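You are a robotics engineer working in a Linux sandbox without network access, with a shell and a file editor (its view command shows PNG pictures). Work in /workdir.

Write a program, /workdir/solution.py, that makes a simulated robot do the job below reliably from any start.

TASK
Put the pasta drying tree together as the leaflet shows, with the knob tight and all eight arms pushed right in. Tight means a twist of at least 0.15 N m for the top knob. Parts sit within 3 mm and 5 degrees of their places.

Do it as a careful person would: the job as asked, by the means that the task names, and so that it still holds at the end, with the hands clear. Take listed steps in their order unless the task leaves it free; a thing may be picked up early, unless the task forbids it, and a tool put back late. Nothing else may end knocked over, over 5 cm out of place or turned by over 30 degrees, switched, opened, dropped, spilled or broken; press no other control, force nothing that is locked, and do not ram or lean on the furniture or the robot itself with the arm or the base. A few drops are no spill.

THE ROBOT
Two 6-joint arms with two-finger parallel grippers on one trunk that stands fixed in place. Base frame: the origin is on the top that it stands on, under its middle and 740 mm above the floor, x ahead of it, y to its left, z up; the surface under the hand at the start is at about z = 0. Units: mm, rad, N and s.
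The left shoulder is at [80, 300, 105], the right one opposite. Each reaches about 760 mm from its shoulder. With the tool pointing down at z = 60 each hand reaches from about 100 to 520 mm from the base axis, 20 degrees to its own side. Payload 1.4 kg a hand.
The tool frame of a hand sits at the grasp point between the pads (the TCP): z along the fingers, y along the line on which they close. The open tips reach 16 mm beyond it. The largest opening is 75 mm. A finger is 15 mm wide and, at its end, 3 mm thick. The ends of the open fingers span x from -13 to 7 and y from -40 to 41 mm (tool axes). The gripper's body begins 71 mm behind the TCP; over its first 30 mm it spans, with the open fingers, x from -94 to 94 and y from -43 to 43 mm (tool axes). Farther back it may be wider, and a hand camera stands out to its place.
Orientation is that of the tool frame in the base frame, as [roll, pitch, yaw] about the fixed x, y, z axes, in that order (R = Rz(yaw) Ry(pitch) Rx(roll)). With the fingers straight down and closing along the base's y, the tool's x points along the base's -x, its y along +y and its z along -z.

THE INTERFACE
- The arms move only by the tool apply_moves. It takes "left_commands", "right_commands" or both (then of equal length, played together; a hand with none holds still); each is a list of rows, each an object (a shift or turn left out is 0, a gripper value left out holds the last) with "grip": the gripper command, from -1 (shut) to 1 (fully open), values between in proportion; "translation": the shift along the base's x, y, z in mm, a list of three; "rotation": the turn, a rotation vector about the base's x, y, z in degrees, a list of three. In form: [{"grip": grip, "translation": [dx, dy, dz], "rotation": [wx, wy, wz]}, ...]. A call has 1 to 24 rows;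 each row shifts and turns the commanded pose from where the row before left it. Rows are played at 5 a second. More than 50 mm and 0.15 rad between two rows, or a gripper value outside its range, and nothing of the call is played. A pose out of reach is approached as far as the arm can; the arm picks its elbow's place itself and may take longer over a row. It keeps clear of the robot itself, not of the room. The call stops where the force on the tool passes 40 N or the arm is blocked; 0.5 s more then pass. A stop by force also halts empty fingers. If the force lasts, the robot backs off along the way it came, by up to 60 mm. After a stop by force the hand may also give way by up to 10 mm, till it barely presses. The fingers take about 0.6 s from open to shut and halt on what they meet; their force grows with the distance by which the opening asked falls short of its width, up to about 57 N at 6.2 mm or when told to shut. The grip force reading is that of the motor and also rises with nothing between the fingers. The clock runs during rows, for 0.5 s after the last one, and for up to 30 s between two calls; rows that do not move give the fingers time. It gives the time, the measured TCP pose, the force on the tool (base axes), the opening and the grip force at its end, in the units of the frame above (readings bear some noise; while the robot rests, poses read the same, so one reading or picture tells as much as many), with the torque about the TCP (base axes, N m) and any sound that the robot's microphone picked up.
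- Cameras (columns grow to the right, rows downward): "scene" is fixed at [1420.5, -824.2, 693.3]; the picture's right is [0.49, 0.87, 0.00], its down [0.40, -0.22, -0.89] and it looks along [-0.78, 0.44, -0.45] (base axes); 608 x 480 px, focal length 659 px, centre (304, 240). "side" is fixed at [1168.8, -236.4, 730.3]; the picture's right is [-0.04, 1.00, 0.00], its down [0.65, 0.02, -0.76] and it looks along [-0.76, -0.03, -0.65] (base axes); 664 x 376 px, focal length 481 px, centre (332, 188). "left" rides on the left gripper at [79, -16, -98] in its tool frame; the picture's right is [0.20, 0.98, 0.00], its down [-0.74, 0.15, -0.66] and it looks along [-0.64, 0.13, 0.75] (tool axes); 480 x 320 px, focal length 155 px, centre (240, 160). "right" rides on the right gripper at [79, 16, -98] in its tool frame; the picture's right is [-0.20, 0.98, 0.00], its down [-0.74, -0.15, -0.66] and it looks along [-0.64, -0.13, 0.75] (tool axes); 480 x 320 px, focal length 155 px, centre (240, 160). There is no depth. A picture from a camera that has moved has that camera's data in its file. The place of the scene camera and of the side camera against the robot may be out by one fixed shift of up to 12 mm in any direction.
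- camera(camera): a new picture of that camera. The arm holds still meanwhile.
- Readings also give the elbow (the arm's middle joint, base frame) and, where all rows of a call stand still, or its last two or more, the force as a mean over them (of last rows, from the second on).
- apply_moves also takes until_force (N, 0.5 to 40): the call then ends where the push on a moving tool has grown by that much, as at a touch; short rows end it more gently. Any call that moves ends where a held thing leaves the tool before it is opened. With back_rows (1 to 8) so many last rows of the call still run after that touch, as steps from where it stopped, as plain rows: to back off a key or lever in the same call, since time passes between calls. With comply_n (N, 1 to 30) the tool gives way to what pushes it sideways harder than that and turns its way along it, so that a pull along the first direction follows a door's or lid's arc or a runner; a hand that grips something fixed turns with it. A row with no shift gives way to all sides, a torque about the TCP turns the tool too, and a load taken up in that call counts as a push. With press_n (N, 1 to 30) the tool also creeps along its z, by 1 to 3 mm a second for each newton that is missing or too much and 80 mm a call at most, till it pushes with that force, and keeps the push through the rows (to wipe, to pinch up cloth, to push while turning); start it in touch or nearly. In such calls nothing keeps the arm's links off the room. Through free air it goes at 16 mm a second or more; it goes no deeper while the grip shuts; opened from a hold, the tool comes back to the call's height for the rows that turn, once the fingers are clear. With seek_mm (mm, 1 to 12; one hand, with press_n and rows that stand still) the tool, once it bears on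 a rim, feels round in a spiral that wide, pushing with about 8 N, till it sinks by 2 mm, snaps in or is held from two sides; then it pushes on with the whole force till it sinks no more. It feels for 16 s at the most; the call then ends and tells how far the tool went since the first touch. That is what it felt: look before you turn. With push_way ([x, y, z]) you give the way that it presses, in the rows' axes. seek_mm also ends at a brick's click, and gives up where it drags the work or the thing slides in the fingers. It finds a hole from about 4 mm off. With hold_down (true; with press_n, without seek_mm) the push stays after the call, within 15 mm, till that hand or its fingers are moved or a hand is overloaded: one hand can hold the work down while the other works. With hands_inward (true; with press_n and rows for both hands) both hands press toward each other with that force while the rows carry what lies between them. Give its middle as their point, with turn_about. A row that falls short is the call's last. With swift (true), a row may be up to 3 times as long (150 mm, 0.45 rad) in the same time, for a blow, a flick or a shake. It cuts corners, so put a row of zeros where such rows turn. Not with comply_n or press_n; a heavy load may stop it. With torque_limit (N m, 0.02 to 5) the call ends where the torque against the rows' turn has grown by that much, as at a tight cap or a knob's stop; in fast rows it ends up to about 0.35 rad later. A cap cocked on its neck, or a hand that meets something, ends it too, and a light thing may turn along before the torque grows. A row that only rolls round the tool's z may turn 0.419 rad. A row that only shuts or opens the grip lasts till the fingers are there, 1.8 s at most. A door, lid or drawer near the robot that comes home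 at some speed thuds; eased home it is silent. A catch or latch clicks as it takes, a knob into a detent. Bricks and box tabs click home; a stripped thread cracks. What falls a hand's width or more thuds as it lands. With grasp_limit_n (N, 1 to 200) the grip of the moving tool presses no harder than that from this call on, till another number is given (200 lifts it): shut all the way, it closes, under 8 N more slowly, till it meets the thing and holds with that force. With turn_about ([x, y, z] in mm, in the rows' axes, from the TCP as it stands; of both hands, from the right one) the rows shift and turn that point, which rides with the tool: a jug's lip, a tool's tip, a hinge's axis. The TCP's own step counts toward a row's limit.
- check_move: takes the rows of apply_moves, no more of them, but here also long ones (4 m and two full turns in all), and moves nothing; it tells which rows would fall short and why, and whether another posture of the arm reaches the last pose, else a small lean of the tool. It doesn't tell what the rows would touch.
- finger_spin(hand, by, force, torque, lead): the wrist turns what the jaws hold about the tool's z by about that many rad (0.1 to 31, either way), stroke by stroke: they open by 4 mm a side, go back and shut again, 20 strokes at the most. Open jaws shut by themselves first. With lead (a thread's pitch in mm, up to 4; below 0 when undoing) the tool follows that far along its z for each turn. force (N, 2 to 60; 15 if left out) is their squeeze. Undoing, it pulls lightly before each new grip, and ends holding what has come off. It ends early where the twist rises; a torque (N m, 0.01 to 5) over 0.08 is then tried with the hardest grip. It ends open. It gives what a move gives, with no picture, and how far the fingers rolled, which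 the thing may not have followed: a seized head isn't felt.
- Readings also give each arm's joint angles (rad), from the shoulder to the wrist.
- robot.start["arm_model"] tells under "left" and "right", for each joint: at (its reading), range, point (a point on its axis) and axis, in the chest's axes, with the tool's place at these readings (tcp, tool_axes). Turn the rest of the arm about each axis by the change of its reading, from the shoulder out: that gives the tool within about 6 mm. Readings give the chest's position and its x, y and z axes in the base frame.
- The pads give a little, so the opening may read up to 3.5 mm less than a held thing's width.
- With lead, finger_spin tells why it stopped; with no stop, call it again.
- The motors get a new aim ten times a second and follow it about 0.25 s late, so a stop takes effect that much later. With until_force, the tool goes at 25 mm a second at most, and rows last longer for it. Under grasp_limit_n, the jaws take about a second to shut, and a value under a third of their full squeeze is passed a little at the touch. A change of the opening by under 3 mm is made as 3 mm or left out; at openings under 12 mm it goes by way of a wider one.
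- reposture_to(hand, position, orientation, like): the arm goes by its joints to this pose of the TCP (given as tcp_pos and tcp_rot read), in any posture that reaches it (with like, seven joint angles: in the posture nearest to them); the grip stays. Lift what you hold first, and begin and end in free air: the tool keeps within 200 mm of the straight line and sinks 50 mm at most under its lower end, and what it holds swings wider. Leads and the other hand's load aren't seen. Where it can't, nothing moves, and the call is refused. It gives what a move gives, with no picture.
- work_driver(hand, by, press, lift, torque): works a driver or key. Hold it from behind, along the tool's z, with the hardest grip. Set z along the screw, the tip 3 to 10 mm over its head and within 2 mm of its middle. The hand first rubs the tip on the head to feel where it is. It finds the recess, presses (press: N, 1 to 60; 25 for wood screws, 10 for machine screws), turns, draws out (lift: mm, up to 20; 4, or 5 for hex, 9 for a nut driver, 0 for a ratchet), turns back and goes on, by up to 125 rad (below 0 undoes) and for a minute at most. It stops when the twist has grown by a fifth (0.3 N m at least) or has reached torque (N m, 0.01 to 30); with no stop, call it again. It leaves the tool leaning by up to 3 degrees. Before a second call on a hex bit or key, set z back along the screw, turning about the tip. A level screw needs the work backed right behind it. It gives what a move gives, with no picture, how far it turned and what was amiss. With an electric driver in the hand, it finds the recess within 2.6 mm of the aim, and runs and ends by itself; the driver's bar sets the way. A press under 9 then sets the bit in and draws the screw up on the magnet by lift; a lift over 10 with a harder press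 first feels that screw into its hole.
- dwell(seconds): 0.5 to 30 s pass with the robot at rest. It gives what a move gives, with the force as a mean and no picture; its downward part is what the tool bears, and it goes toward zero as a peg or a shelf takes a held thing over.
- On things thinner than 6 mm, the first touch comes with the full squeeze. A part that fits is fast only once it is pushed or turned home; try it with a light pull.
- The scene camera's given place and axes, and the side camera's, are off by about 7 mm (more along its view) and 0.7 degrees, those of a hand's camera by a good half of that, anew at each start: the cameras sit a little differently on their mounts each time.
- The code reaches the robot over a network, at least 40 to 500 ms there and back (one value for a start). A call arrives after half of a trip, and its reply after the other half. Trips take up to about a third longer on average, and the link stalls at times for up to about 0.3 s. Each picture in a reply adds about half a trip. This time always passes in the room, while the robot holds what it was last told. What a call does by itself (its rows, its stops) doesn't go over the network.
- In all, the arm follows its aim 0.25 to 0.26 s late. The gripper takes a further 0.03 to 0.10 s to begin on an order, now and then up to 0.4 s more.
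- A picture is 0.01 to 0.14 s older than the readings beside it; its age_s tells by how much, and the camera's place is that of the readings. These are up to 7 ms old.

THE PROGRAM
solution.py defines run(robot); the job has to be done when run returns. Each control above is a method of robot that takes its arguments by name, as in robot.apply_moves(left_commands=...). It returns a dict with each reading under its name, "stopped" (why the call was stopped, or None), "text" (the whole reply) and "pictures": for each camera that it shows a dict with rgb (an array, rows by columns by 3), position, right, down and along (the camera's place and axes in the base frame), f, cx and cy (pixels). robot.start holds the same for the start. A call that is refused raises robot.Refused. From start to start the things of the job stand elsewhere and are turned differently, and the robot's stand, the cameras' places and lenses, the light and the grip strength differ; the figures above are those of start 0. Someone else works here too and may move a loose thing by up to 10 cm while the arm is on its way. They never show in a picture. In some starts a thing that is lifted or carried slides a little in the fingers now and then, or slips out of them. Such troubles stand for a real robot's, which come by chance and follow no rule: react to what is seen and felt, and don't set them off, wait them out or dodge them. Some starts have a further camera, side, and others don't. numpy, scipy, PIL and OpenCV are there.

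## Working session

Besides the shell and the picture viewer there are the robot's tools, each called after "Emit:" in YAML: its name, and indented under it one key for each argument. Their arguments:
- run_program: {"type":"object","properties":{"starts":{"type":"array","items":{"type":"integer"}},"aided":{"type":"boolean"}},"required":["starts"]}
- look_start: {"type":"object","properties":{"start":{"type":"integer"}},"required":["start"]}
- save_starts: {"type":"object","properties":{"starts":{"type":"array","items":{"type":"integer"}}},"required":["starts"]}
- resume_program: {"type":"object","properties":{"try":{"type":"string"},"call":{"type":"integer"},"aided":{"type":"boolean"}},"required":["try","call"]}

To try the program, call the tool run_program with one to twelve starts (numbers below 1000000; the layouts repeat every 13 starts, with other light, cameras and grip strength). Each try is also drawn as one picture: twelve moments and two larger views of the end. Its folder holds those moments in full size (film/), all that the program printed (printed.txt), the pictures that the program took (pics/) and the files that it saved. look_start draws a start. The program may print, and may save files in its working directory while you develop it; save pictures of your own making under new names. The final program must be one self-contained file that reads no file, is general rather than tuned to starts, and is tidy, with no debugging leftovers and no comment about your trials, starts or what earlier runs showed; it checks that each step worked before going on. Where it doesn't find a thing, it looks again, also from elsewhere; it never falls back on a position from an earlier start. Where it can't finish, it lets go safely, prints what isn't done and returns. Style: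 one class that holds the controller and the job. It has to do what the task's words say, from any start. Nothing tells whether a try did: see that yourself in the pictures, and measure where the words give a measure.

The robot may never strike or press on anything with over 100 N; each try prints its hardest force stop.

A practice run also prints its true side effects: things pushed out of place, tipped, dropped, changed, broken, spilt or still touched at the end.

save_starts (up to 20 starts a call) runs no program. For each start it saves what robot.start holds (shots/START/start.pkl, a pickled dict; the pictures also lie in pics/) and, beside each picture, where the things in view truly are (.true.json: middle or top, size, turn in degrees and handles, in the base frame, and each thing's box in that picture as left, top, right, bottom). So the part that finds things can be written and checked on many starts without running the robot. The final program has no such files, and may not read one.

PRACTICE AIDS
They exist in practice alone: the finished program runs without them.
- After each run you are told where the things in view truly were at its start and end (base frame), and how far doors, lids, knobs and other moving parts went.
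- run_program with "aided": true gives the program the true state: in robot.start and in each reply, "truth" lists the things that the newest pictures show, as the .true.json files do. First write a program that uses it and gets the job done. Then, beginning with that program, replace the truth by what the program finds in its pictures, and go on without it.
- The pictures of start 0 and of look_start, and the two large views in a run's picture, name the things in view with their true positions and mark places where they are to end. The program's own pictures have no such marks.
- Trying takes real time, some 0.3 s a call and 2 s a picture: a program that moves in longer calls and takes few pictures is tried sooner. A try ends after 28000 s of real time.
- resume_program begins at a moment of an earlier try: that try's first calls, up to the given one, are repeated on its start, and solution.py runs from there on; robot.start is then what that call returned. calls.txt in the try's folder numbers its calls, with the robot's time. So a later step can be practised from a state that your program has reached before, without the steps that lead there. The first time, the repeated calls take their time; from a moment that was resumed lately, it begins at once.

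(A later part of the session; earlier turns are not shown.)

```bash
cd /workdir && cat src/kin.py src/shapes.py
```

```text
"""Puts a pasta drying tree together with two arms.

A Kalman filter holds the places of all parts together with the errors of the arms and cameras, and
is corrected by matching the parts' edges in every picture. Grasps, viewpoints and paths are chosen
by trying many of them against a model of the room. Lengths are in mm, angles in rad, forces in N.
"""
import re
from functools import lru_cache

import cv2
import numpy as np
from scipy import ndimage
from scipy.sparse.csgraph import dijkstra
from scipy.spatial import ConvexHull
from scipy.spatial.transform import Rotation

EX, EY, EZ = np.eye(3)
DEG = np.pi / 180
HANDS = ('left', 'right')
OTHER = {'left': 'right', 'right': 'left'}


# ---------------------------------------------------------------- poses (4 x 4, alone or in stacks)

def norm(v):
    return np.linalg.norm(v, axis=-1)


def unit(v):
    v = np.asarray(v, float)
    return v / (norm(v)[..., None] + 1e-12)


def wrap(a, period=2 * np.pi):
    return (a + period / 2) % period - period / 2


def pose(R=np.eye(3), p=(0, 0, 0)):
    R, p = np.asarray(R), np.asarray(p)
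    T = np.zeros(np.broadcast_shapes(R.shape[:-2], p.shape[:-1]) + (4, 4))
    T[..., :3, :3], T[..., :3, 3], T[..., 3, 3] = R, p, 1
    return T


def shift(x=0.0, y=0.0, z=0.0):
    return pose(p=np.stack(np.broadcast_arrays(x, y, z), -1))


def plane_turn(i, j, angle):
    T = np.tile(np.eye(4), np.shape(angle) + (1, 1))
    T[..., i, i] = T[..., j, j] = np.cos(angle)
    T[..., j, i], T[..., i, j] = np.sin(angle), -np.sin(angle)
    return T


def rx(angle):
    return plane_turn(1, 2, angle)


def ry(angle):
    return plane_turn(2, 0, angle)


def rz(angle):
    return plane_turn(0, 1, angle)


def inv(T):
    R = np.swapaxes(T[..., :3, :3], -1, -2)
    return pose(R, -(R @ T[..., :3, 3:])[..., 0])


def apply(T, points):
    return np.asarray(points, float) @ T[:3, :3].T + T[:3, 3]


def rotvec(T):
    return Rotation.from_matrix(T[..., :3, :3]).as_rotvec()


def twist(x):
    """The pose of a small move: a shift and a rotation vector."""
    return pose(Rotation.from_rotvec(x[..., 3:]).as_matrix(), x[..., :3])


def untwist(T):
    return np.concatenate([T[..., :3, 3], rotvec(T)], -1)


def adjoint(T):
    """Takes a small move from T's own frame to the outer one."""
    A = np.zeros((6, 6))
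    A[:3, :3] = A[3:, 3:] = T[:3, :3]
    A[:3, 3:] = np.cross(T[:3, 3], T[:3, :3].T).T
    return A


def moved(T, by):
    """T shifted along the outer axes."""
    return pose(T[..., :3, :3], T[..., :3, 3] + by)


def yaw_of(T):
    return np.arctan2(T[..., 1, 0] - T[..., 0, 1], T[..., 0, 0] + T[..., 1, 1])


def blend(A, B, share):
    """The poses these shares of the way from A to B."""
    return A @ twist(np.multiply.outer(share, untwist(inv(A) @ B)))


def gap(A, B):
    """Distance and angle between poses."""
    c = (np.sum(A[..., :3, :3] * B[..., :3, :3], (-1, -2)) - 1) / 2
    return norm(A[..., :3, 3] - B[..., :3, 3]), np.arccos(np.clip(c, -1, 1))


def grid(*values):
    """All combinations of the values, as one flat array for each."""
    return [g.ravel() for g in np.meshgrid(*values, indexing='ij')]


def circle(n):
    return np.arange(n) * 2 * np.pi / n


# ---------------------------------------------------------------- the arms

# Joints: azimuth, shoulder, elbow, wrist pitch, wrist yaw, roll.
BASE = {'left': np.array([60.0, 300.0, 0.0]), 'right': np.array([60.0, -300.0, 0.0])}
LINKS = np.array([(0, 0, 0), (20, 0, 105), (0, 0, 264), (-60, 0, 245), (0, 0, 74), (0, 0, 0)], float)
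AXES = (2, 1, 1, 1, 0, 2)
TOOL = np.array([44.0, 0.0, 166.3])
Q_LOW = np.array([-2.58, -1.0, 0.30, -1.535, -1.53, -2.059])
Q_HIGH = np.array([2.58, 2.05, 3.05, 1.535, 1.53, 2.059])
STIFFNESS = 1000 * np.array([80, 80, 80, 10, 10, 10.0])
FRICTION, LOAD_FRICTION = np.array([0.32, 0.53, 0.75, 0.7, 0.65, 0.55]), np.array([0, 7, 6, 33, 33, 0]) / 1e5
SAG = np.array([0, 0, -0.3, 0.15, 0, 0]) * DEG
MASSES = ((1, 1.4, (0, 0, 132)), (2, 1.0, (-30, 0, 122)), (3, 0.45, (0, 0, 37)), (4, 0.4, (0, 0, 0)),
          (5, 0.7, (9, 0, 71)))


def chain(hand, q, links=LINKS):
    """The frames of the six joints, and of the tool."""
    q = np.asarray(q)
    frames = [pose(p=BASE[hand])]
    for i, axis in enumerate(AXES):
        step = (rx, ry, rz)[axis](q[..., i])
        step[..., :3, 3] = links[i]
        frames.append(frames[-1] @ step)
    return frames[1:] + [frames[-1] @ pose(p=TOOL)]


def fk(hand, q):
    return chain(hand, q)[-1]


def ik(hand, T):
    """Joint angles for tool poses. Limits aren't applied; too far a pose gives a straight elbow."""
    R = T[..., :3, :3]
    wrist = T[..., :3, 3] - R @ TOOL - BASE[hand]
    azimuth = np.arctan2(wrist[..., 1], wrist[..., 0])
    L = rz(-azimuth)[..., :3, :3] @ R
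    pitch = np.arctan2(L[..., 0, 2], L[..., 2, 2]) % (2 * np.pi)
    r = norm(wrist[..., :2]) - LINKS[1, 0] - LINKS[4, 2] * np.sin(pitch)
    z = wrist[..., 2] - LINKS[1, 2] - LINKS[4, 2] * np.cos(pitch)
    upper, fore = norm(LINKS[2:4])
    bend = np.arccos(np.clip((r * r + z * z - upper ** 2 - fore ** 2) / (2 * upper * fore), -1, 1))
    shoulder = np.arctan2(r, z) - np.arctan2(fore * np.sin(bend), upper + fore * np.cos(bend))
    elbow = bend - np.arctan2(LINKS[3, 0], LINKS[3, 2])
    return np.stack([azimuth, shoulder, elbow, wrap(pitch - shoulder - elbow),
                     np.arcsin(np.clip(-L[..., 1, 2], -1, 1)), np.arctan2(L[..., 1, 0], L[..., 1, 1])], -1)


def leeway(q):
    """How far the joints are from their nearest limit."""
    return np.minimum(q - Q_LOW, Q_HIGH - q).min(-1)


def screws(frames):
    """The small move, in the base frame, that each joint makes per rad."""
    axes = np.array([F[:3, a] for F, a in zip(frames, AXES)])
    return np.vstack([np.cross([F[:3, 3] for F in frames[:6]], axes).T, axes.T])


def torques(frames, point, force, joints=6):
    """What a force at a point asks of the joints, in N mm."""
    return np.r_[force, np.cross(point, force)] @ screws(frames) * (np.arange(6) < joints)


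def weight_torques(frames):
    return sum(torques(frames, apply(frames[i], at), -9.81 * mass * EZ, i + 1) for i, mass, at in MASSES)


def friction(hand, q):
    """How far each joint stays behind its command."""
    return (FRICTION + LOAD_FRICTION * np.abs(weight_torques(chain(hand, q)))) * DEG


def read_pose(reply, hand):
    return pose(Rotation.from_euler('xyz', reply[hand + '_tcp_rot']).as_matrix(), reply[hand + '_tcp_pos'])


# The arm as balls (x, y, z, radius), for a finger and by the frame that carries them.
FINGER_BALLS = np.array([(x, r, z, r) for z, r, xs in (
    (14.5, 1.6, (-5, 0.5, 5.5)), (6, 2.2, (-13, -4, 5)), (-4, 3, (-21, -8, 4)), (-15, 4.2, (-31, -14, 3)),
    (-27, 6.5, (-38, -19, 1)), (-40, 9, (-49, -25, -2)), (-56, 12, (-60, -32, -5))) for x in xs])
HAND_BALLS = np.array([(x, y, -82, 15) for x in (-78, -44, -14) for y in (-35, -12, 12, 35)]
                      + [(-44, 0, z, 33) for z in (-105, -135, -165)]
                      + [(5, 4, -140, 12), (27, 8, -132, 12), (48, 12, -124, 12), (66, 15, -116, 12),
                         (85, 18, -106, 20)], float)
LINK_BALLS = {1: np.array([(0, 0, z, 48) for z in (20, 80, 140, 200, 264)], float),
              2: np.array([(-60, 0, z, 42) for z in (10, 60, 110, 160, 205, 245)], float),
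              3: np.array([(0, 0, 35, 40), (-35, 0, 74, 38), (-72, 0, 74, 38)], float)}


def carry(T, balls):
    """Where balls are that these poses carry."""
    return balls[:, :3] @ np.swapaxes(T[..., :3, :3], -1, -2) + T[..., None, :3, 3]


def hand_balls(hand, opening):
    finger = FINGER_BALLS + [0, opening / 2, 0, 0]
    return np.vstack([finger, finger * [1, -1, 1, 1], HAND_BALLS * [1, 1 if hand == 'right' else -1, 1, 1]])


def to_segment(points, a, b):
    """Distance from points (stack, n, 3) to segments (stack, 3)."""
    run, offset = (b - a)[..., None, :], points - a[..., None, :]
    share = np.clip(np.sum(offset * run, -1) / np.sum(run * run, -1), 0, 1)
    return norm(offset - share[..., None] * run)


def distances(a, b):
    """Distances between two sets of points."""
    return np.sqrt(np.maximum(np.sum(a * a, -1)[..., None] + np.sum(b * b, -1) - 2 * a @ b.T, 0))


def to_boxes(points, boxes):
    """Signed distance from points to the nearest of some boxes in their own axes."""
    out = np.abs(points[..., None, :] - boxes[:, 0]) - boxes[:, 1]
    return (norm(np.maximum(out, 0)) + np.minimum(out.max(-1), 0)).min(-1)


# ---------------------------------------------------------------- models of the parts

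class Shape:
    """A thing's model in its own frame: edges to match, solids that hide, boxes and balls that collide."""

    STEP = 2.0

    def __init__(self, colour, weight=0.0, symmetries=np.eye(4)[None]):
        self.colour, self.weight, self.symmetries = colour, weight, symmetries
        self.solids, self.cones, self.edges, self.boxes, self.balls = [], [], [], [], []
        self.rests, self.grasps, self.creases = [], [], True

    def solid(self, lo, hi, cuts=()):
        """A box, cut by further planes (normal, offset)."""
        planes = [(*n, d) for n, d in zip(np.vstack([np.eye(3), -np.eye(3)]), [*hi, *(-np.array(lo, float))])]
        self.solids.append(np.array(planes + [(*unit(n), d / norm(n)) for n, d in cuts]))

    def block(self, lo, hi):
        """A box that collides, filled with balls for when it is carried."""
        lo, hi = np.array(lo, float), np.array(hi, float)
        self.boxes.append([(lo + hi) / 2, (hi - lo) / 2])
        r = min(hi - lo) / 2
        counts = np.ceil((hi - lo - 2 * r) / (1.5 * r)).astype(int) + 1
        self.balls += [(*p, r) for p in zip(*grid(*[np.linspace(a + r, b - r, n) for a, b, n in zip(lo, hi, counts)]))]

    def edge(self, a, b, n1, n2):
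        a, b = np.array(a, float), np.array(b, float)
        n = max(1, int(norm(b - a) / self.STEP + 0.37))
        self.edges += [[a + s * (b - a), (b - a) / n, unit(n1), unit(n2)] for s in (np.arange(n) + 0.5) / n]

    def square(self, T, half, hole=False):
        """The rim of a square face, or of a square hole, that looks along T's z axis."""
        for side in T @ rz(circle(4)):
            self.edge(*apply(side, [(half, -half, 0), (half, half, 0)]), T[:3, 2], side[:3, 0] * (-1 if hole else 1))

    def bar(self, half, z0, z1, ends=(True, True)):
        """A square bar along z."""
        self.solid((-half, -half, z0), (half, half, z1))
        self.block((-half, -half, z0), (half, half, z1))
        for T in rz(circle(4)):
            self.edge(*apply(T, [(half, half, z0), (half, half, z1)]), T[:3, 0], T[:3, 1])
        for end, T in zip(ends, (shift(z=z0) @ rx(np.pi), shift(z=z1))):
            if end:
                self.square(T, half)

    def rim(self, T, radius, n1, n2):
        """A circle about T's z axis; the normals beside it are given as (outward, along z)."""
        n = int(2 * np.pi * radius / self.STEP) // 4 * 4 + 4
        for R in (T @ rz(circle(n)))[:, :3, :3]:
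            self.edges.append([T[:3, 3] + radius * R[:, 0], R[:, 1] * 2 * np.pi * radius / n,
                               R @ unit([n1[0], 0, n1[1]]), R @ unit([n2[0], 0, n2[1]])])

    def turned(self, profile):
        """A turned body, given by (radius, z) from bottom to top."""
        steps = list(zip(profile, profile[1:]))
        normals = [(0, -1)] + [(b[1] - a[1], a[0] - b[0]) for a, b in steps] + [(0, 1)]
        for (r, z), n1, n2 in zip(profile, normals, normals[1:]):
            self.rim(shift(z=z), r, n1, n2)
        for (r0, z0), (r1, z1) in steps:
            self.cones.append((r0, z0, r1, z1))
            slope, r = (r0 - r1) / (z1 - z0), max(r0, r1)
            self.solid((-r, -r, z0), (r, r, z1),
                       [((np.cos(a), np.sin(a), slope), 0.97 * r0 + slope * z0) for a in circle(10)])
        r = max(r for r, _ in profile)
        self.block((-r, -r, profile[0][1]), (r, r, profile[-1][1]))

    def pinch(self, width, places, frame=np.eye(4), cost=0.0):
        """Grasps that close along the frame's y axis, coming from all round it. A place is (point, cost)."""
        for point, extra in places:
            for angle, depth in zip(*grid(circle(72), (5, 0, -4, -8))):
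                T = pose(p=point) @ frame @ ry(angle) @ shift(z=depth)
                self.grasps.append((T, width, cost + extra + max(0, -depth) ** 2 / 40))

    def leaves_room(self, grasp):
        balls = hand_balls('right', grasp[1] + 8)
        return np.min(to_boxes(apply(grasp[0], balls[:, :3]), self.boxes) - balls[:, 3]) > 3

    def finish(self):
        self.edges = np.reshape(self.edges, (-1, 4, 3))
        self.boxes, self.balls = np.reshape(self.boxes, (-1, 2, 3)), np.reshape(self.balls, (-1, 4))
        size = max(len(s) for s in self.solids)
        self.planes = np.array([np.vstack([s] + [s[:1]] * (size - len(s))) for s in self.solids])
        points = np.vstack([self.edges[:, 0], self.balls[:, :3]])
        self.middle = (points.min(0) + points.max(0)) / 2
        self.radius = norm(points - self.middle).max() + (10 if self.creases else 70)
        self.grasps = [np.array(column) for column in zip(*filter(self.leaves_room, self.grasps))]
        self.rests = [moved(T, -apply(T, self.middle) * [1, 1, 0] - apply(T, points)[:, 2].min() * EZ)
                      for T in self.rests]
        return self

    def contours(self, eye):
        """Edge points that face the eye: place, step along the edge, and the outward way (zero at a crease)."""
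        P, D, N1, N2 = self.edges.transpose(1, 0, 2)
        view = unit(eye - P)
        f1, f2 = np.sum(N1 * view, 1), np.sum(N2 * view, 1)
        front, back = np.maximum(f1, f2), np.minimum(f1, f2)
        sharp = (np.sum(N1 * N2, 1) < 0.6) & self.creases
        keep = (front > 0) & ((back < 0) | (sharp & (back > 0.12)))
        found = [(P[keep], D[keep], ((N1 + N2) * (back < 0)[:, None])[keep])]
        for r0, z0, r1, z1 in self.cones:
            c = (r0 + (r1 - r0) / (z1 - z0) * (eye[2] - z0)) / max(norm(eye[:2]), 1e-6)
            if abs(c) < 1:
                n = max(1, int((z1 - z0) / self.STEP + 0.37))
                share = ((np.arange(n) + 0.5) / n)[:, None]
                for a in np.arctan2(eye[1], eye[0]) + np.arccos(c) * np.array([1, -1]):
                    out = np.array([np.cos(a), np.sin(a), 0])
                    start, run = r0 * out + z0 * EZ, (r1 - r0) * out + (z1 - z0) * EZ
                    found.append((start + share * run, np.tile(run / n, (n, 1)), np.tile(out, (n, 1))))
        return [np.vstack(part) for part in zip(*found)]

    def hides(self, eye, points, grow=-0.3):
        """Which of the points lie behind or inside this shape, seen from the eye."""
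        hidden = np.zeros(len(points), bool)
        near = to_segment(self.middle[None], eye[None], points)[:, 0] < self.radius + max(grow, 0)
        if near.any():
            normals = self.planes[..., :3]
            rate = np.tensordot(points[near] - eye, normals, (1, 2))
            t = (self.planes[..., 3] + grow - normals @ eye) / np.where(np.abs(rate) < 1e-9, 1e-9, rate)
            enter = np.where(rate < 0, t, 0).max(2).clip(0)
            leave = np.where(rate >= 0, t, 1).min(2).clip(None, 1)
            hidden[near] = (enter < leave).any(1)
        return hidden


SIDES = [np.eye(4), rx(np.pi / 2), rx(np.pi), rx(-np.pi / 2)]


def foot_shape(upper):
    s = Shape('pale', 1.3, rz(circle(2)))
    notch, flat, toe, hole = 20.5, 44, 16, 10.4
    z0, z1 = (15, 30) if upper else (0, 15)
    half = [(notch, 15), (notch, 0), (120, 0), (120, toe), (flat, 30)] if upper else \
        [(120, 0), (120, toe), (flat, 30), (notch, 30), (notch, 15)]
    side = np.array(half + [(-x, z) for x, z in half[::-1]], float)
    runs = np.roll(side, -1, 0) - side
    normals = np.stack([runs[:, 1], 0 * runs[:, 0], -runs[:, 0]], 1)
    for i, (x, z) in enumerate(side):
        s.edge((x, -20, z), (x, 20, z), normals[i - 1], normals[i])
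        for y in (-20, 20):
            s.edge((x, y, z), (x + runs[i, 0], y, z + runs[i, 1]), normals[i], (0, y, 0))
    s.square(shift(z=z1), hole, hole=True)
    s.square(shift(z=z0) @ rx(np.pi), hole, hole=True)
    slope = (30 - toe) / (120 - flat)
    for k in (1, -1):
        s.solid((-120, -20, 0), (120, 20, 30), [((-k, 0, 0), -notch), ((k * slope, 0, 1), 30 + slope * flat)])
        s.solid((-flat, -20, z0), (flat, 20, z1), [((-k, 0, 0), -hole)])
        s.solid((-flat, -20, z0), (flat, 20, z1), [((0, -k, 0), -hole)])
    s.block((-75, -20, 0), (75, 20, 30))
    s.block((-120, -20, 0), (120, 20, 24))
    s.pinch(40, [((x, 0, 16), abs(x) / 30) for x in (-62, -48, -36, 36, 48, 62)])
    s.rests = SIDES
    return s.finish()


def post_shape():
    s = Shape('pale', 1.0, rz(circle(4)))
    s.bar(10, 0, 28, (True, False))
    s.bar(14, 28, 208)
    s.bar(6.9, 208, 290, (False, True))
    s.turned([(3, 290), (3, 300)])
    s.pinch(28, [((0, 0, z), abs(z - 130) / 40) for z in (80, 105, 130, 155, 180)])
    s.rests = SIDES[1:2]
    return s.finish()


def hub_shape(colour, turn):
    """A hub in the frame of its faces; its square hole is turned against them."""
    s = Shape(colour, 0.5, np.vstack([rz(circle(4)), shift(z=26) @ rx(np.pi) @ rz(circle(4))]))
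    s.bar(29, 0, 26)
    s.solids.clear()
    for T in rz(circle(4)):
        s.solid((-29, -29, 0), (29, 29, 26), [(-(rz(turn) @ T)[:3, 0], -7.3)])
        s.rim(T @ shift(29, 0, 13) @ ry(np.pi / 2), 6.5, (0, 1), (-1, 0))
    s.square(shift(z=26) @ rz(turn), 7.3, hole=True)
    s.square(rx(np.pi) @ rz(turn), 7.3, hole=True)
    s.pinch(58, [((x, 0, 13), abs(x) / 20) for x in (-14, 0, 14)])
    s.pinch(26, [((-14, 0, 13), 1.0)], rx(np.pi / 2))
    s.rests = SIDES[:2]
    return s.finish()


def collar_shape():
    s = Shape('pale', 0.15, np.vstack([rz(circle(24)), shift(z=30) @ rx(np.pi) @ rz(circle(24))]))
    s.turned([(17.9, 0), (17.9, 30)])
    s.rim(shift(z=30), 10.2, (0, 1), (-1, 0))
    s.rim(shift(z=0), 10.2, (0, -1), (-1, 0))
    s.pinch(36, [((0, 0, 15), 0.0)])
    s.rests = SIDES[:2]
    return s.finish()


def knob_shape():
    s = Shape('dark', 0.2, rz(circle(24)))
    s.turned([(13.7, 0), (13.7, 11.5), (16.8, 17), (16.8, 27), (9, 35)])
    s.pinch(34, [((0, 0, 22), 0.0)])
    s.rests = [np.eye(4), rx(np.pi), rx(np.pi / 2 - 0.18)]
    return s.finish()


def dowel_shape():
    s = Shape('pale', 0.12, np.vstack([rz(circle(24)), rx(np.pi) @ rz(circle(24))]))
    s.turned([(6, -85), (6, 85)])
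    s.pinch(12, [((0, 0, z), 0.0) for z in (-25, 0, 25, 70)])
    s.rests = SIDES[1:2]
    return s.finish()


def rack_shape():
    """The rest that four dowels lie on, side by side along x."""
    s = Shape('pale')
    for lo, hi in (((-64, -56, 0), (64, -44, 17)), ((-64, 44, 0), (64, 56, 17)), ((-12, -44, 0), (12, 44, 5))):
        s.solid(lo, hi)
        s.block(lo, hi)
    return s.finish()


@lru_cache(maxsize=8)
def fingers_shape(opening):
    """Both fingers in the tool's frame. Only their silhouettes are matched."""
    s = Shape('robot')
    s.creases = False
    sections = ((-5.8, 8.1, 1.5, 14), (-27.3, 9.1, 6, -15.3), (-45.8, 10.4, 16.7, -44), (-62, 11, 24, -66))
    for side in (1, -1):
        ends = np.array([[(x0, 0, z), (x1, 0, z), (x1, y, z), (x0, y, z)] for x0, x1, y, z in sections])
        ends = (ends + [0, opening / 2, 0]) * [1, side, 1]
        for a, b in zip(ends[:2], ends[1:]):
            faces = side * np.cross(np.roll(b, -1, 0) - b, a - b)
            for i in range(4):
                s.edge(a[i], b[i], faces[i - 1], faces[i])
        for a, b in ((ends[0] + 2 * EZ, ends[1]), (ends[1], ends[3])):
            s.solids.append(ConvexHull(np.vstack([a, b])).equations * [1, 1, 1, -1])
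    s.solid((-85, -55, -100), (12, 55, -52))
    return s.finish()
```

```bash
cd /workdir && cat src/picture.py src/world.py
```

```text
# ---------------------------------------------------------------- pictures

def ramp(value, zero, one):
    return np.clip((value - zero) / (one - zero), 0, 1)


class Picture:
    """A camera picture with its pinhole model; the pose has x right, y down and z along the view."""

    WAYS = 8

    def __init__(self, shot):
        self.image = cv2.GaussianBlur(np.asarray(shot['rgb'], np.float32), (0, 0), 0.6)
        self.f = shot['f']
        self.centre = np.array([shot['cx'] - 0.5, shot['cy'] - 0.5])
        self.size = np.array(self.image.shape[1::-1])
        u, _, vt = np.linalg.svd(np.stack([shot['right'], shot['down'], shot['along']], 1))
        self.pose = pose(u @ vt, shot['position'])
        red, green, blue = np.log(self.image + 4).transpose(2, 0, 1)
        self.tones = np.stack([red - green, blue - green, green], -1)
        across, down = (cv2.Sobel(self.image, cv2.CV_32F, i, 1 - i) / 8 for i in (1, 0))
        xx, xy, yy = (np.sum(a * b, 2) for a, b in ((across, across), (across, down), (down, down)))
        steps = [np.sqrt(np.abs(np.cos(a) ** 2 * xx + np.sin(2 * a) * xy + np.sin(a) ** 2 * yy), dtype=np.float32)
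                 for a in circle(self.WAYS) / 2]
        self.edges = np.array([cv2.GaussianBlur(ramp(step - steps[i - self.WAYS // 2], 1.0, 9.0), (0, 0), 1.0)
                               for i, step in enumerate(steps)])
        self.colours = {}

    def classify(self, table):
        """Tells wood, table and robot apart, given the table's tones in this camera."""
        red, blue, light = (self.tones - np.float32(table)).transpose(2, 0, 1)
        glare = ramp(self.image[..., 0], 238, 248) * ramp(blue, 0.09, 0.03)
        wood = np.maximum(glare, ramp(red - 0.7 * blue, 0.2, 0.34) * ramp(red, 0.1, 0.2))
        self.colours = {'wood': wood, 'pale': wood * ramp(light, -1.7, -1.2),
                        'dark': np.maximum(wood * ramp(light, 0.2, -0.1), ramp(light, -0.9, -1.3)),
                        'robot': ramp(light, 0.0, -0.4) * ramp(red, 0.42, 0.32),
                        'table': ramp(np.hypot(red, 0.8 * blue), 0.11, 0.07) * ramp(light, -1.3, -1.0)}

    def project(self, points):
        return self.centre + self.f * points[..., :2] / np.maximum(points[..., 2:], 1e-3)

    def inside(self, pixels, border=2):
        return np.all((pixels >= border) & (pixels <= self.size - 1 - border), -1)

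    def sample(self, image, pixels):
        pixels = np.ascontiguousarray(pixels, np.float32)
        return cv2.remap(image, pixels, None, cv2.INTER_LINEAR, borderMode=cv2.BORDER_REPLICATE)

    def on_plane(self, camera, height=0.0):
        """Where each pixel's ray meets a level plane; far away if it doesn't."""
        flat = (np.stack(np.meshgrid(*map(np.arange, self.size)), -1) - self.centre) / self.f
        rays = flat @ camera[:3, :2].T + camera[:3, 2]
        return camera[:2, 3] + rays[..., :2] * (camera[2, 3] - height) / np.maximum(-rays[..., 2:], 1e-3)


class Outline:
    """The edges that a shape shows in a picture, and their fit to that picture."""

    def __init__(self, picture, shape, X, hidden):
        """X is the shape's pose in the camera's frame; hidden tells which points there other things cover."""
        self.picture, self.shape = picture, shape
        eye = inv(X)[:3, 3]
        P, D, out = shape.contours(eye)
        seen = apply(X, P)
        pixels = picture.project(seen)
        length = norm(picture.project(apply(X, P + D)) - pixels)
        keep = np.flatnonzero((seen[:, 2] > 20) & picture.inside(pixels, 4) & (length > 0.05))
        spacing = max(1.5, length[keep].sum() / 260)
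        keep = keep[np.diff(np.cumsum(length[keep]) // spacing, prepend=-1) > 0]
        keep = keep[~shape.hides(eye, P[keep])]
        keep = keep[~hidden(seen[keep])]
        self.points, self.steps, self.outward = P[keep], D[keep], out[keep]
        self.lengths = np.maximum(length[keep], spacing)
        self.outer = self.outward.any(1)
        self.length = self.lengths.sum()

    def at(self, X):
        """Pixels, outward normals, and how the pixels follow a small move of the shape."""
        picture, seen = self.picture, apply(X, self.points)
        pixels = picture.project(seen)
        lens = np.concatenate([np.tile(picture.f * np.eye(2), (len(seen), 1, 1)),
                               (picture.centre - pixels)[..., None]], 2) @ X[:3, :3] / seen[:, 2, None, None]
        normals = unit(np.einsum('nij,nj->ni', lens, self.steps))[:, ::-1] * [1, -1]
        normals[np.einsum('ni,nij,nj->n', normals, lens, self.outward) < 0] *= -1
        return pixels, normals, np.concatenate([lens, np.cross(self.points[:, None], lens)], 2)

    def spread(self, X, cov):
        """The ways in which the pose is unsure (columns, one sigma each), and the pixels that each amounts to."""
        _, normals, flow = self.at(X)
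        rows = np.einsum('ni,nij->nj', normals, flow)
        root = np.linalg.cholesky(cov + 1e-12 * np.eye(6))
        sizes, ways = np.linalg.eigh(root.T @ rows.T @ rows @ root / len(rows))
        return root @ ways, np.sqrt(sizes.clip(0))

    def guesses(self, X, cov, rng):
        """The few poses within the uncertainty at which the outline lies best on edges."""
        ways, sizes = self.spread(X, cov)
        if sizes[-1] < 0.7:
            return [X]
        picture, some = self.picture, slice(None, None, 1 + len(self.points) // 70)
        pixels, normals, flow = (a[some] for a in self.at(X))
        draws = 1.3 * rng.standard_normal((int(min(9000, 3 * np.prod(1 + 3 * sizes))), 6)) * (sizes > 0.35)
        draws[0] = 0
        shifted = pixels + (draws @ (flow @ ways).reshape(-1, 6).T).reshape(len(draws), -1, 2)
        u, v = np.clip(np.rint(shifted).astype(np.int32), 0, picture.size - 1).transpose(2, 0, 1)
        way = np.rint(np.arctan2(normals[:, 1], normals[:, 0]) / np.pi * picture.WAYS).astype(int) % picture.WAYS
        colour = picture.sample(picture.colours[self.shape.colour], shifted - 1.5 * normals * self.outer[some, None])
        score = np.mean((0.25 + picture.edges[way, v, u]) * colour, 1) - 0.004 * np.sum(draws ** 2, 1)
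        found = []
        for _ in range(3):
            best = draws[score.argmax()]
            found.append(X @ twist(ways @ best))
            score[norm((draws - best) * sizes) < 2.5] = -1
            if score.max() < 0:
                break
        return found

    def offsets(self, pixels, normals, reach):
        """How far along its normal each point finds an edge, and how clear that edge is."""
        picture, along = self.picture, np.arange(-reach - 1, reach + 1.1, 0.5)
        profile = picture.sample(picture.image, pixels[:, None] + along[:, None] * normals[:, None])
        step = norm(profile[:, 2:] - profile[:, :-2])
        peaks = (step[:, 1:-1] >= step[:, :-2]) & (step[:, 1:-1] > step[:, 2:])
        score = np.minimum(step[:, 1:-1], 30) * peaks * np.exp(-0.5 * (along[2:-2] / reach) ** 2)
        i, j = np.arange(len(score)), score.argmax(1)
        a, b, c = step[i, j], step[i, j + 1], step[i, j + 2]
        offset = along[j + 2] + np.clip(0.25 * (a - c) / np.minimum(a - 2 * b + c, -1e-6), -0.5, 0.5)
        inner = pixels + (offset - 1.5 * self.outer)[:, None] * normals
        colour = picture.sample(picture.colours[self.shape.colour], inner[None])[0]
        return offset, ramp(score[i, j], 4, 14) * ramp(colour, 0.1, 0.5)

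    def refine(self, X, prior, cov, reaches):
        """Draws the pose onto the edges. Gives it, the share of edges found, and what they tell of prior's error."""
        stiffness = np.linalg.inv(cov + 1e-12 * np.eye(6))
        for reach in reaches:
            pixels, normals, flow = self.at(X)
            offset, clear = self.offsets(pixels, normals, reach)
            rows, so_far, x = np.einsum('ni,nij->nj', normals, flow), untwist(inv(prior) @ X), np.zeros(6)
            for _ in range(3):
                weight = clear * np.minimum(self.lengths, 3) / (1 + ((offset - rows @ x) * 2.5 / reach) ** 2) ** 2
                information, pull = rows.T @ (rows * weight[:, None]), rows.T @ (weight * offset)
                x = np.linalg.solve(information + stiffness, pull - stiffness @ so_far)
            X = X @ twist(x)
        worth = self.lengths * np.where(self.outer, 1, 0.35)
        share = np.sum(worth * ramp(clear, 0, 0.5) * ramp(np.abs(offset - rows @ x), 1.2, 0.6)) / worth.sum()
        return X, share, information, information @ so_far + pull


def match(picture, shape, X, cov, hidden, rng, outline=None):
    """Fits a shape whose pose in the camera's frame is about X. Gives what refine gives and the edges' length."""
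    outline = outline or Outline(picture, shape, X, hidden)
    if outline.length < 20:
        return None
    fits = [outline.refine(guess, X, cov, (3, 2)) for guess in outline.guesses(X, cov, rng)]
    best = max(fits, key=lambda fit: fit[1])[0]
    if gap(best, X)[0] > 0.7 or gap(best, X)[1] > DEG:
        outline = Outline(picture, shape, best, hidden)
    return (*outline.refine(best, X, cov, (2, 1.5, 1.5)), outline.length) if outline.length >= 20 else None


# ---------------------------------------------------------------- what is known of the world

def sigmas(shifts, degrees):
    return np.r_[np.broadcast_to(shifts, 3), np.broadcast_to(degrees, 3) * DEG]


class Body:
    """A part or a camera. Its pose is held relative to its parent: the table (None), a hand or another body."""

    def __init__(self, name, shape, T, parent):
        self.name, self.shape, self.pose, self.parent = name, shape, T, parent
        self.state = None
        self.seen = self.missed = -1
        self.fitted = False


class World:
    """A Kalman filter over the errors of the arms, the cameras' mounts and the places of the parts."""

    # An arm's errors: its mount, and for each joint an offset, flex, play and an unforeseeable rest; link lengths.
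    MOUNT, OFFSET, FLEX, PLAY, SLOP, LENGTHS = (slice(6 * i, 6 * i + 6) for i in range(6))
    SLOP_SIGMA = np.array([0.12, 0.08, 0.08, 0.12, 0.15, 0.2]) * DEG
    ARM_SIGMA = np.r_[sigmas(2.5, 0.25), np.array([1, 1.5, 1.5, 2, 2, 2]) * DEG, np.full(6, 1e-4 * DEG),
                      np.full(6, 0.15 * DEG), SLOP_SIGMA, np.full(6, 0.7)]

    def __init__(self, start, rng):
        self.rng = rng
        self.cov = np.diag(np.tile(self.ARM_SIGMA, 2) ** 2)
        stand = np.vstack([np.vstack([adjoint(pose(p=-BASE[hand])), np.zeros((30, 6))]) for hand in HANDS])
        self.cov += stand @ np.diag(sigmas(2, (0.8, 0.8, 0.1)) ** 2) @ stand.T
        self.errors = {hand: np.zeros(36) for hand in HANDS}
        self.joints = {hand: ik(hand, read_pose(start, hand)) for hand in HANDS}
        self.opening = {hand: start[hand + '_gripper_width'] for hand in HANDS}
        self.bodies, self.parts, self.cameras, self.mounts = [], [], {}, {}
        self.table_tones, self.calibrations, self.looks = {}, dict.fromkeys(HANDS, 0), 0
        for name, shot in start['pictures'].items():
            T = Picture(shot).pose
            if name in HANDS:
                self.mounts[name] = inv(read_pose(start, name)) @ T
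                self.cameras[name] = self.add(name, None, self.mounts[name], sigmas((2.7, 2.7, 4.5), 0.3), name)
            else:
                self.cameras[name] = self.add(name, None, T, sigmas((8, 8, 12), 0.6))

    def add(self, name, shape, T, sigma, parent=None):
        body = Body(name, shape, T, parent)
        body.state = slice(len(self.cov), len(self.cov) + 6)
        self.cov = np.pad(self.cov, (0, 6))
        self.loosen(body, sigma)
        self.bodies.append(body)
        if shape:
            self.parts.append(body)
        return body

    @staticmethod
    def arm_state(hand):
        return slice(0, 36) if hand == 'left' else slice(36, 72)

    def arm(self, hand, q):
        """The tool's true pose at these readings, and how it moves with each of the arm's errors."""
        e, load = self.errors[hand], weight_torques(chain(hand, q))
        lean = np.tanh(load / 50)
        links = LINKS.copy()
        stretched = ((1, 0), (2, 0), (2, 2), (3, 0), (3, 2), (4, 2))
        links[tuple(zip(*stretched))] += e[self.LENGTHS]
        base = pose(p=BASE[hand])
        mount = base @ twist(e[self.MOUNT]) @ inv(base)
        bent = q + e[self.OFFSET] + e[self.FLEX] * load + e[self.PLAY] * lean + e[self.SLOP]
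        frames = [mount @ F for F in chain(hand, bent, links)]
        turns = screws(frames)
        slides = np.array([np.r_[frames[i - 1][:3, axis], 0, 0, 0] for i, axis in stretched]).T
        return frames[-1], np.hstack([adjoint(mount @ base), turns, turns * load, turns * lean, turns, slides])

    def readings_for(self, hand, T):
        """The joint readings at which the tool truly has this pose."""
        q = wanted = ik(hand, T)
        for _ in range(3):
            q = q + wanted - ik(hand, self.arm(hand, q)[0])
        return q

    def place(self, thing):
        """The pose of a body or a hand in the base frame."""
        if thing is None:
            return np.eye(4)
        if thing in HANDS:
            return self.arm(thing, self.joints[thing])[0]
        return self.place(thing.parent) @ thing.pose

    def sway(self, thing):
        """The small move, in the base frame, that each error in the state gives a body or a hand."""
        if isinstance(thing, Body):
            J = self.sway(thing.parent)
            J[:, thing.state] = adjoint(self.place(thing))
            return J
        J = np.zeros((6, len(self.cov)))
        if thing:
            J[:, self.arm_state(thing)] = self.arm(thing, self.joints[thing])[1]
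        return J

    def relative(self, body, to):
        """How the errors move a body against another thing, in the body's own frame."""
        return adjoint(inv(self.place(body))) @ (self.sway(body) - self.sway(to))

    def doubt(self, body, to=None):
        H = self.relative(body, to)
        return H @ self.cov @ H.T

    def read(self, hand, q):
        """Takes new joint readings. The farther a joint has gone, the less is known of its slop."""
        change = np.abs(q - self.joints[hand])
        kept = np.exp(-change / 0.3 - 0.25 * np.tanh(change / (0.4 * DEG)))
        rows = np.arange(72)[self.arm_state(hand)][self.SLOP]
        self.errors[hand][self.SLOP] *= kept
        self.cov[rows] *= kept[:, None]
        self.cov[:, rows] *= kept
        self.cov[rows, rows] += self.SLOP_SIGMA ** 2 * (1 - kept ** 2)
        self.joints[hand] = q

    def loosen(self, body, sigma, frame=None):
        """Allows for an unknown move of a body, in its own axes or about another frame."""
        A = np.eye(6) if frame is None else adjoint(inv(self.place(body)) @ frame)
        self.cov[body.state, body.state] += A @ np.diag(sigma ** 2) @ A.T

    def attach(self, body, parent):
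        """Lets a body move with another parent from now on."""
        H = self.relative(body, parent)
        body.pose, body.parent = inv(self.place(parent)) @ self.place(body), parent
        self.cov[body.state] = H @ self.cov
        self.cov[:, body.state] = self.cov @ H.T

    def reset(self, body, parent, T, sigma):
        """Forgets where a body was and puts it at a pose relative to a parent."""
        body.pose, body.parent = T, parent
        self.cov[body.state] = 0
        self.cov[:, body.state] = 0
        self.loosen(body, sigma)

    def correct(self, H, information, pull):
        """A Kalman step for a measurement of H times the errors, in information form."""
        spread = self.cov @ H.T
        gain = spread @ np.linalg.inv(np.eye(len(H)) + information @ H @ spread)
        step = gain @ pull
        self.cov -= gain @ information @ spread.T
        self.cov = (self.cov + self.cov.T) / 2
        for hand in HANDS:
            self.errors[hand] += step[self.arm_state(hand)]
        for body in self.bodies:
            body.pose = body.pose @ twist(step[body.state])

    def constrain(self, body, to, frame, wanted, sigma):
        """Takes it as known that a frame on a body has the wanted pose, in the axes with a finite sigma."""
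        T = self.place(body) @ frame
        information = np.diag(1 / sigma ** 2)
        self.correct(adjoint(inv(frame)) @ self.relative(body, to), information, information @ untwist(inv(T) @ wanted))

    def arm_balls(self, hand):
        """The places and radii of the balls that make up an arm."""
        T = self.place(hand)
        frames = chain(hand, ik(hand, T))
        groups = [(T, hand_balls(hand, self.opening[hand]))] + [(frames[i], b) for i, b in LINK_BALLS.items()]
        return np.vstack([carry(F, b) for F, b in groups]), np.concatenate([b[:, 3] for _, b in groups])

    def screen(self, name, without=(), camera=None):
        """A test of which points in a camera's frame are hidden from it by the robot or by parts."""
        arms = [hand for hand in HANDS if camera is None or hand != name]
        camera = self.place(self.cameras[name]) if camera is None else camera
        eye, fingers = camera[:3, 3], 2 * len(FINGER_BALLS)
        covers = [(part.shape, inv(self.place(part)), -0.3) for part in self.parts if part not in without]
        covers += [(fingers_shape(round(self.opening[hand], 1)),
                    self.cameras[hand].pose @ inv(camera) if hand == name else inv(self.place(hand)),
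                    1.2 if hand == name else 2.5) for hand in HANDS if hand not in without]
        centres, radii = (np.concatenate([a[fingers:] for a in both]) for both in zip(*map(self.arm_balls, arms)))
        apart = norm(centres - eye) > radii + 25

        def hidden(points):
            points = apply(camera, points)
            mask = (to_segment(centres[apart], eye, points) < radii[apart]).any(1)
            for shape, back, grow in covers:
                mask[~mask] = shape.hides(apply(back, eye), apply(back, points[~mask]), grow)
            return mask
        return hidden

    def shows(self, hand, tool, points):
        """The share of the points that a hand's camera would have in view, or in front of it, from a tool pose."""
        camera = tool @ self.cameras[hand].pose
        seen = apply(inv(camera), points)
        within = (np.abs(seen[:, 0]) < 1.35 * seen[:, 2]) & (np.abs(seen[:, 1]) < 0.93 * seen[:, 2])
        return np.mean(within & ~self.screen(hand, camera=camera)(seen - 24 * unit(seen)))

    def develop(self, name, shot):
        """Makes a picture ready for matching, and takes the arm's readings from it."""
        picture = Picture(shot)
        if name in HANDS:
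            self.read(name, ik(name, picture.pose @ inv(self.mounts[name])))
        red, blue = picture.tones[..., 0], picture.tones[..., 1]
        near = norm(picture.on_plane(self.place(self.cameras[name])) - [120, -200]) < 380
        green = near & (red < -0.07) & (blue < -0.05) & (blue > -0.32) & (picture.tones[..., 2] > 4)
        count, tones = self.table_tones.get(name, (300, (-0.19, -0.17, 4.8)))
        if green.sum() > 0.7 * count:
            self.table_tones[name] = count, tones = max(count, green.sum()), np.median(picture.tones[green], 0)
        picture.classify(tones)
        self.looks += 1
        return picture

    def take(self, H, fit, X, floor):
        """Corrects the filter by a fit, allowing for errors that all its edges have in common."""
        view = adjoint(inv(X))
        distance = norm(X[:3, 3])
        common = np.diag(floor ** 2) + view @ np.diag(sigmas((0, 0, 0.003 * distance), 0.04) ** 2) @ view.T
        soften = np.linalg.inv(np.eye(6) + fit[2] @ common)
        self.correct(H, soften @ fit[2], soften @ fit[3])

    def see_fingers(self, hand, picture):
        """Learns how a hand's camera sits from where it shows the fingers."""
        camera = self.cameras[hand]
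        H, X = -adjoint(inv(self.place(hand))) @ (self.sway(camera) - self.sway(hand)), inv(camera.pose)
        fit = match(picture, fingers_shape(round(self.opening[hand], 1)), X, H @ self.cov @ H.T,
                    self.screen(hand, [hand]), self.rng)
        if fit and fit[1] > 0.7:
            self.take(H, fit, X, sigmas(1.2, 0.6))
            self.calibrations[hand] += 1

    def see_part(self, name, picture, part, slack=None):
        """Matches one part, if need be with added slack. True if found, False if missed, None if out of view."""
        camera = self.cameras[name]
        X, H = inv(self.place(camera)) @ self.place(part), self.relative(part, camera)
        cov = H @ self.cov @ H.T + (0 if slack is None else slack)
        fit = match(picture, part.shape, X, cov + np.diag(sigmas(0.2, 0.2) ** 2), self.screen(name, [part]), self.rng)
        if not fit or (fit[1] < 0.6 and fit[4] < 45):
            return None
        if fit[1] < 0.6:
            part.missed = self.looks
            return False
        if slack is not None:
            self.cov[part.state, part.state] += slack
        self.take(H, fit, X, sigmas(0.15, 0.15))
        part.seen = self.looks
        return True

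    def see(self, name, picture):
        """Corrects the filter by all that a picture shows, the clearest things first."""
        if name in HANDS and self.calibrations[name] < 3 and self.opening[name] > 70:
            self.see_fingers(name, picture)
        back = inv(self.place(self.cameras[name]))

        def rank(part):
            seen = apply(back @ self.place(part), part.shape.edges[::9, 0])
            shown = (seen[:, 2] > 20) & picture.inside(picture.project(seen))
            return np.sum(shown / np.maximum(norm(seen), 80) ** 2) * (0.1 if part.name == 'dowel' else 1)
        ranks = {part: rank(part) for part in self.parts}
        for part in sorted(self.parts, key=ranks.get, reverse=True):
            if ranks[part] > 0:
                self.see_part(name, picture, part)
```

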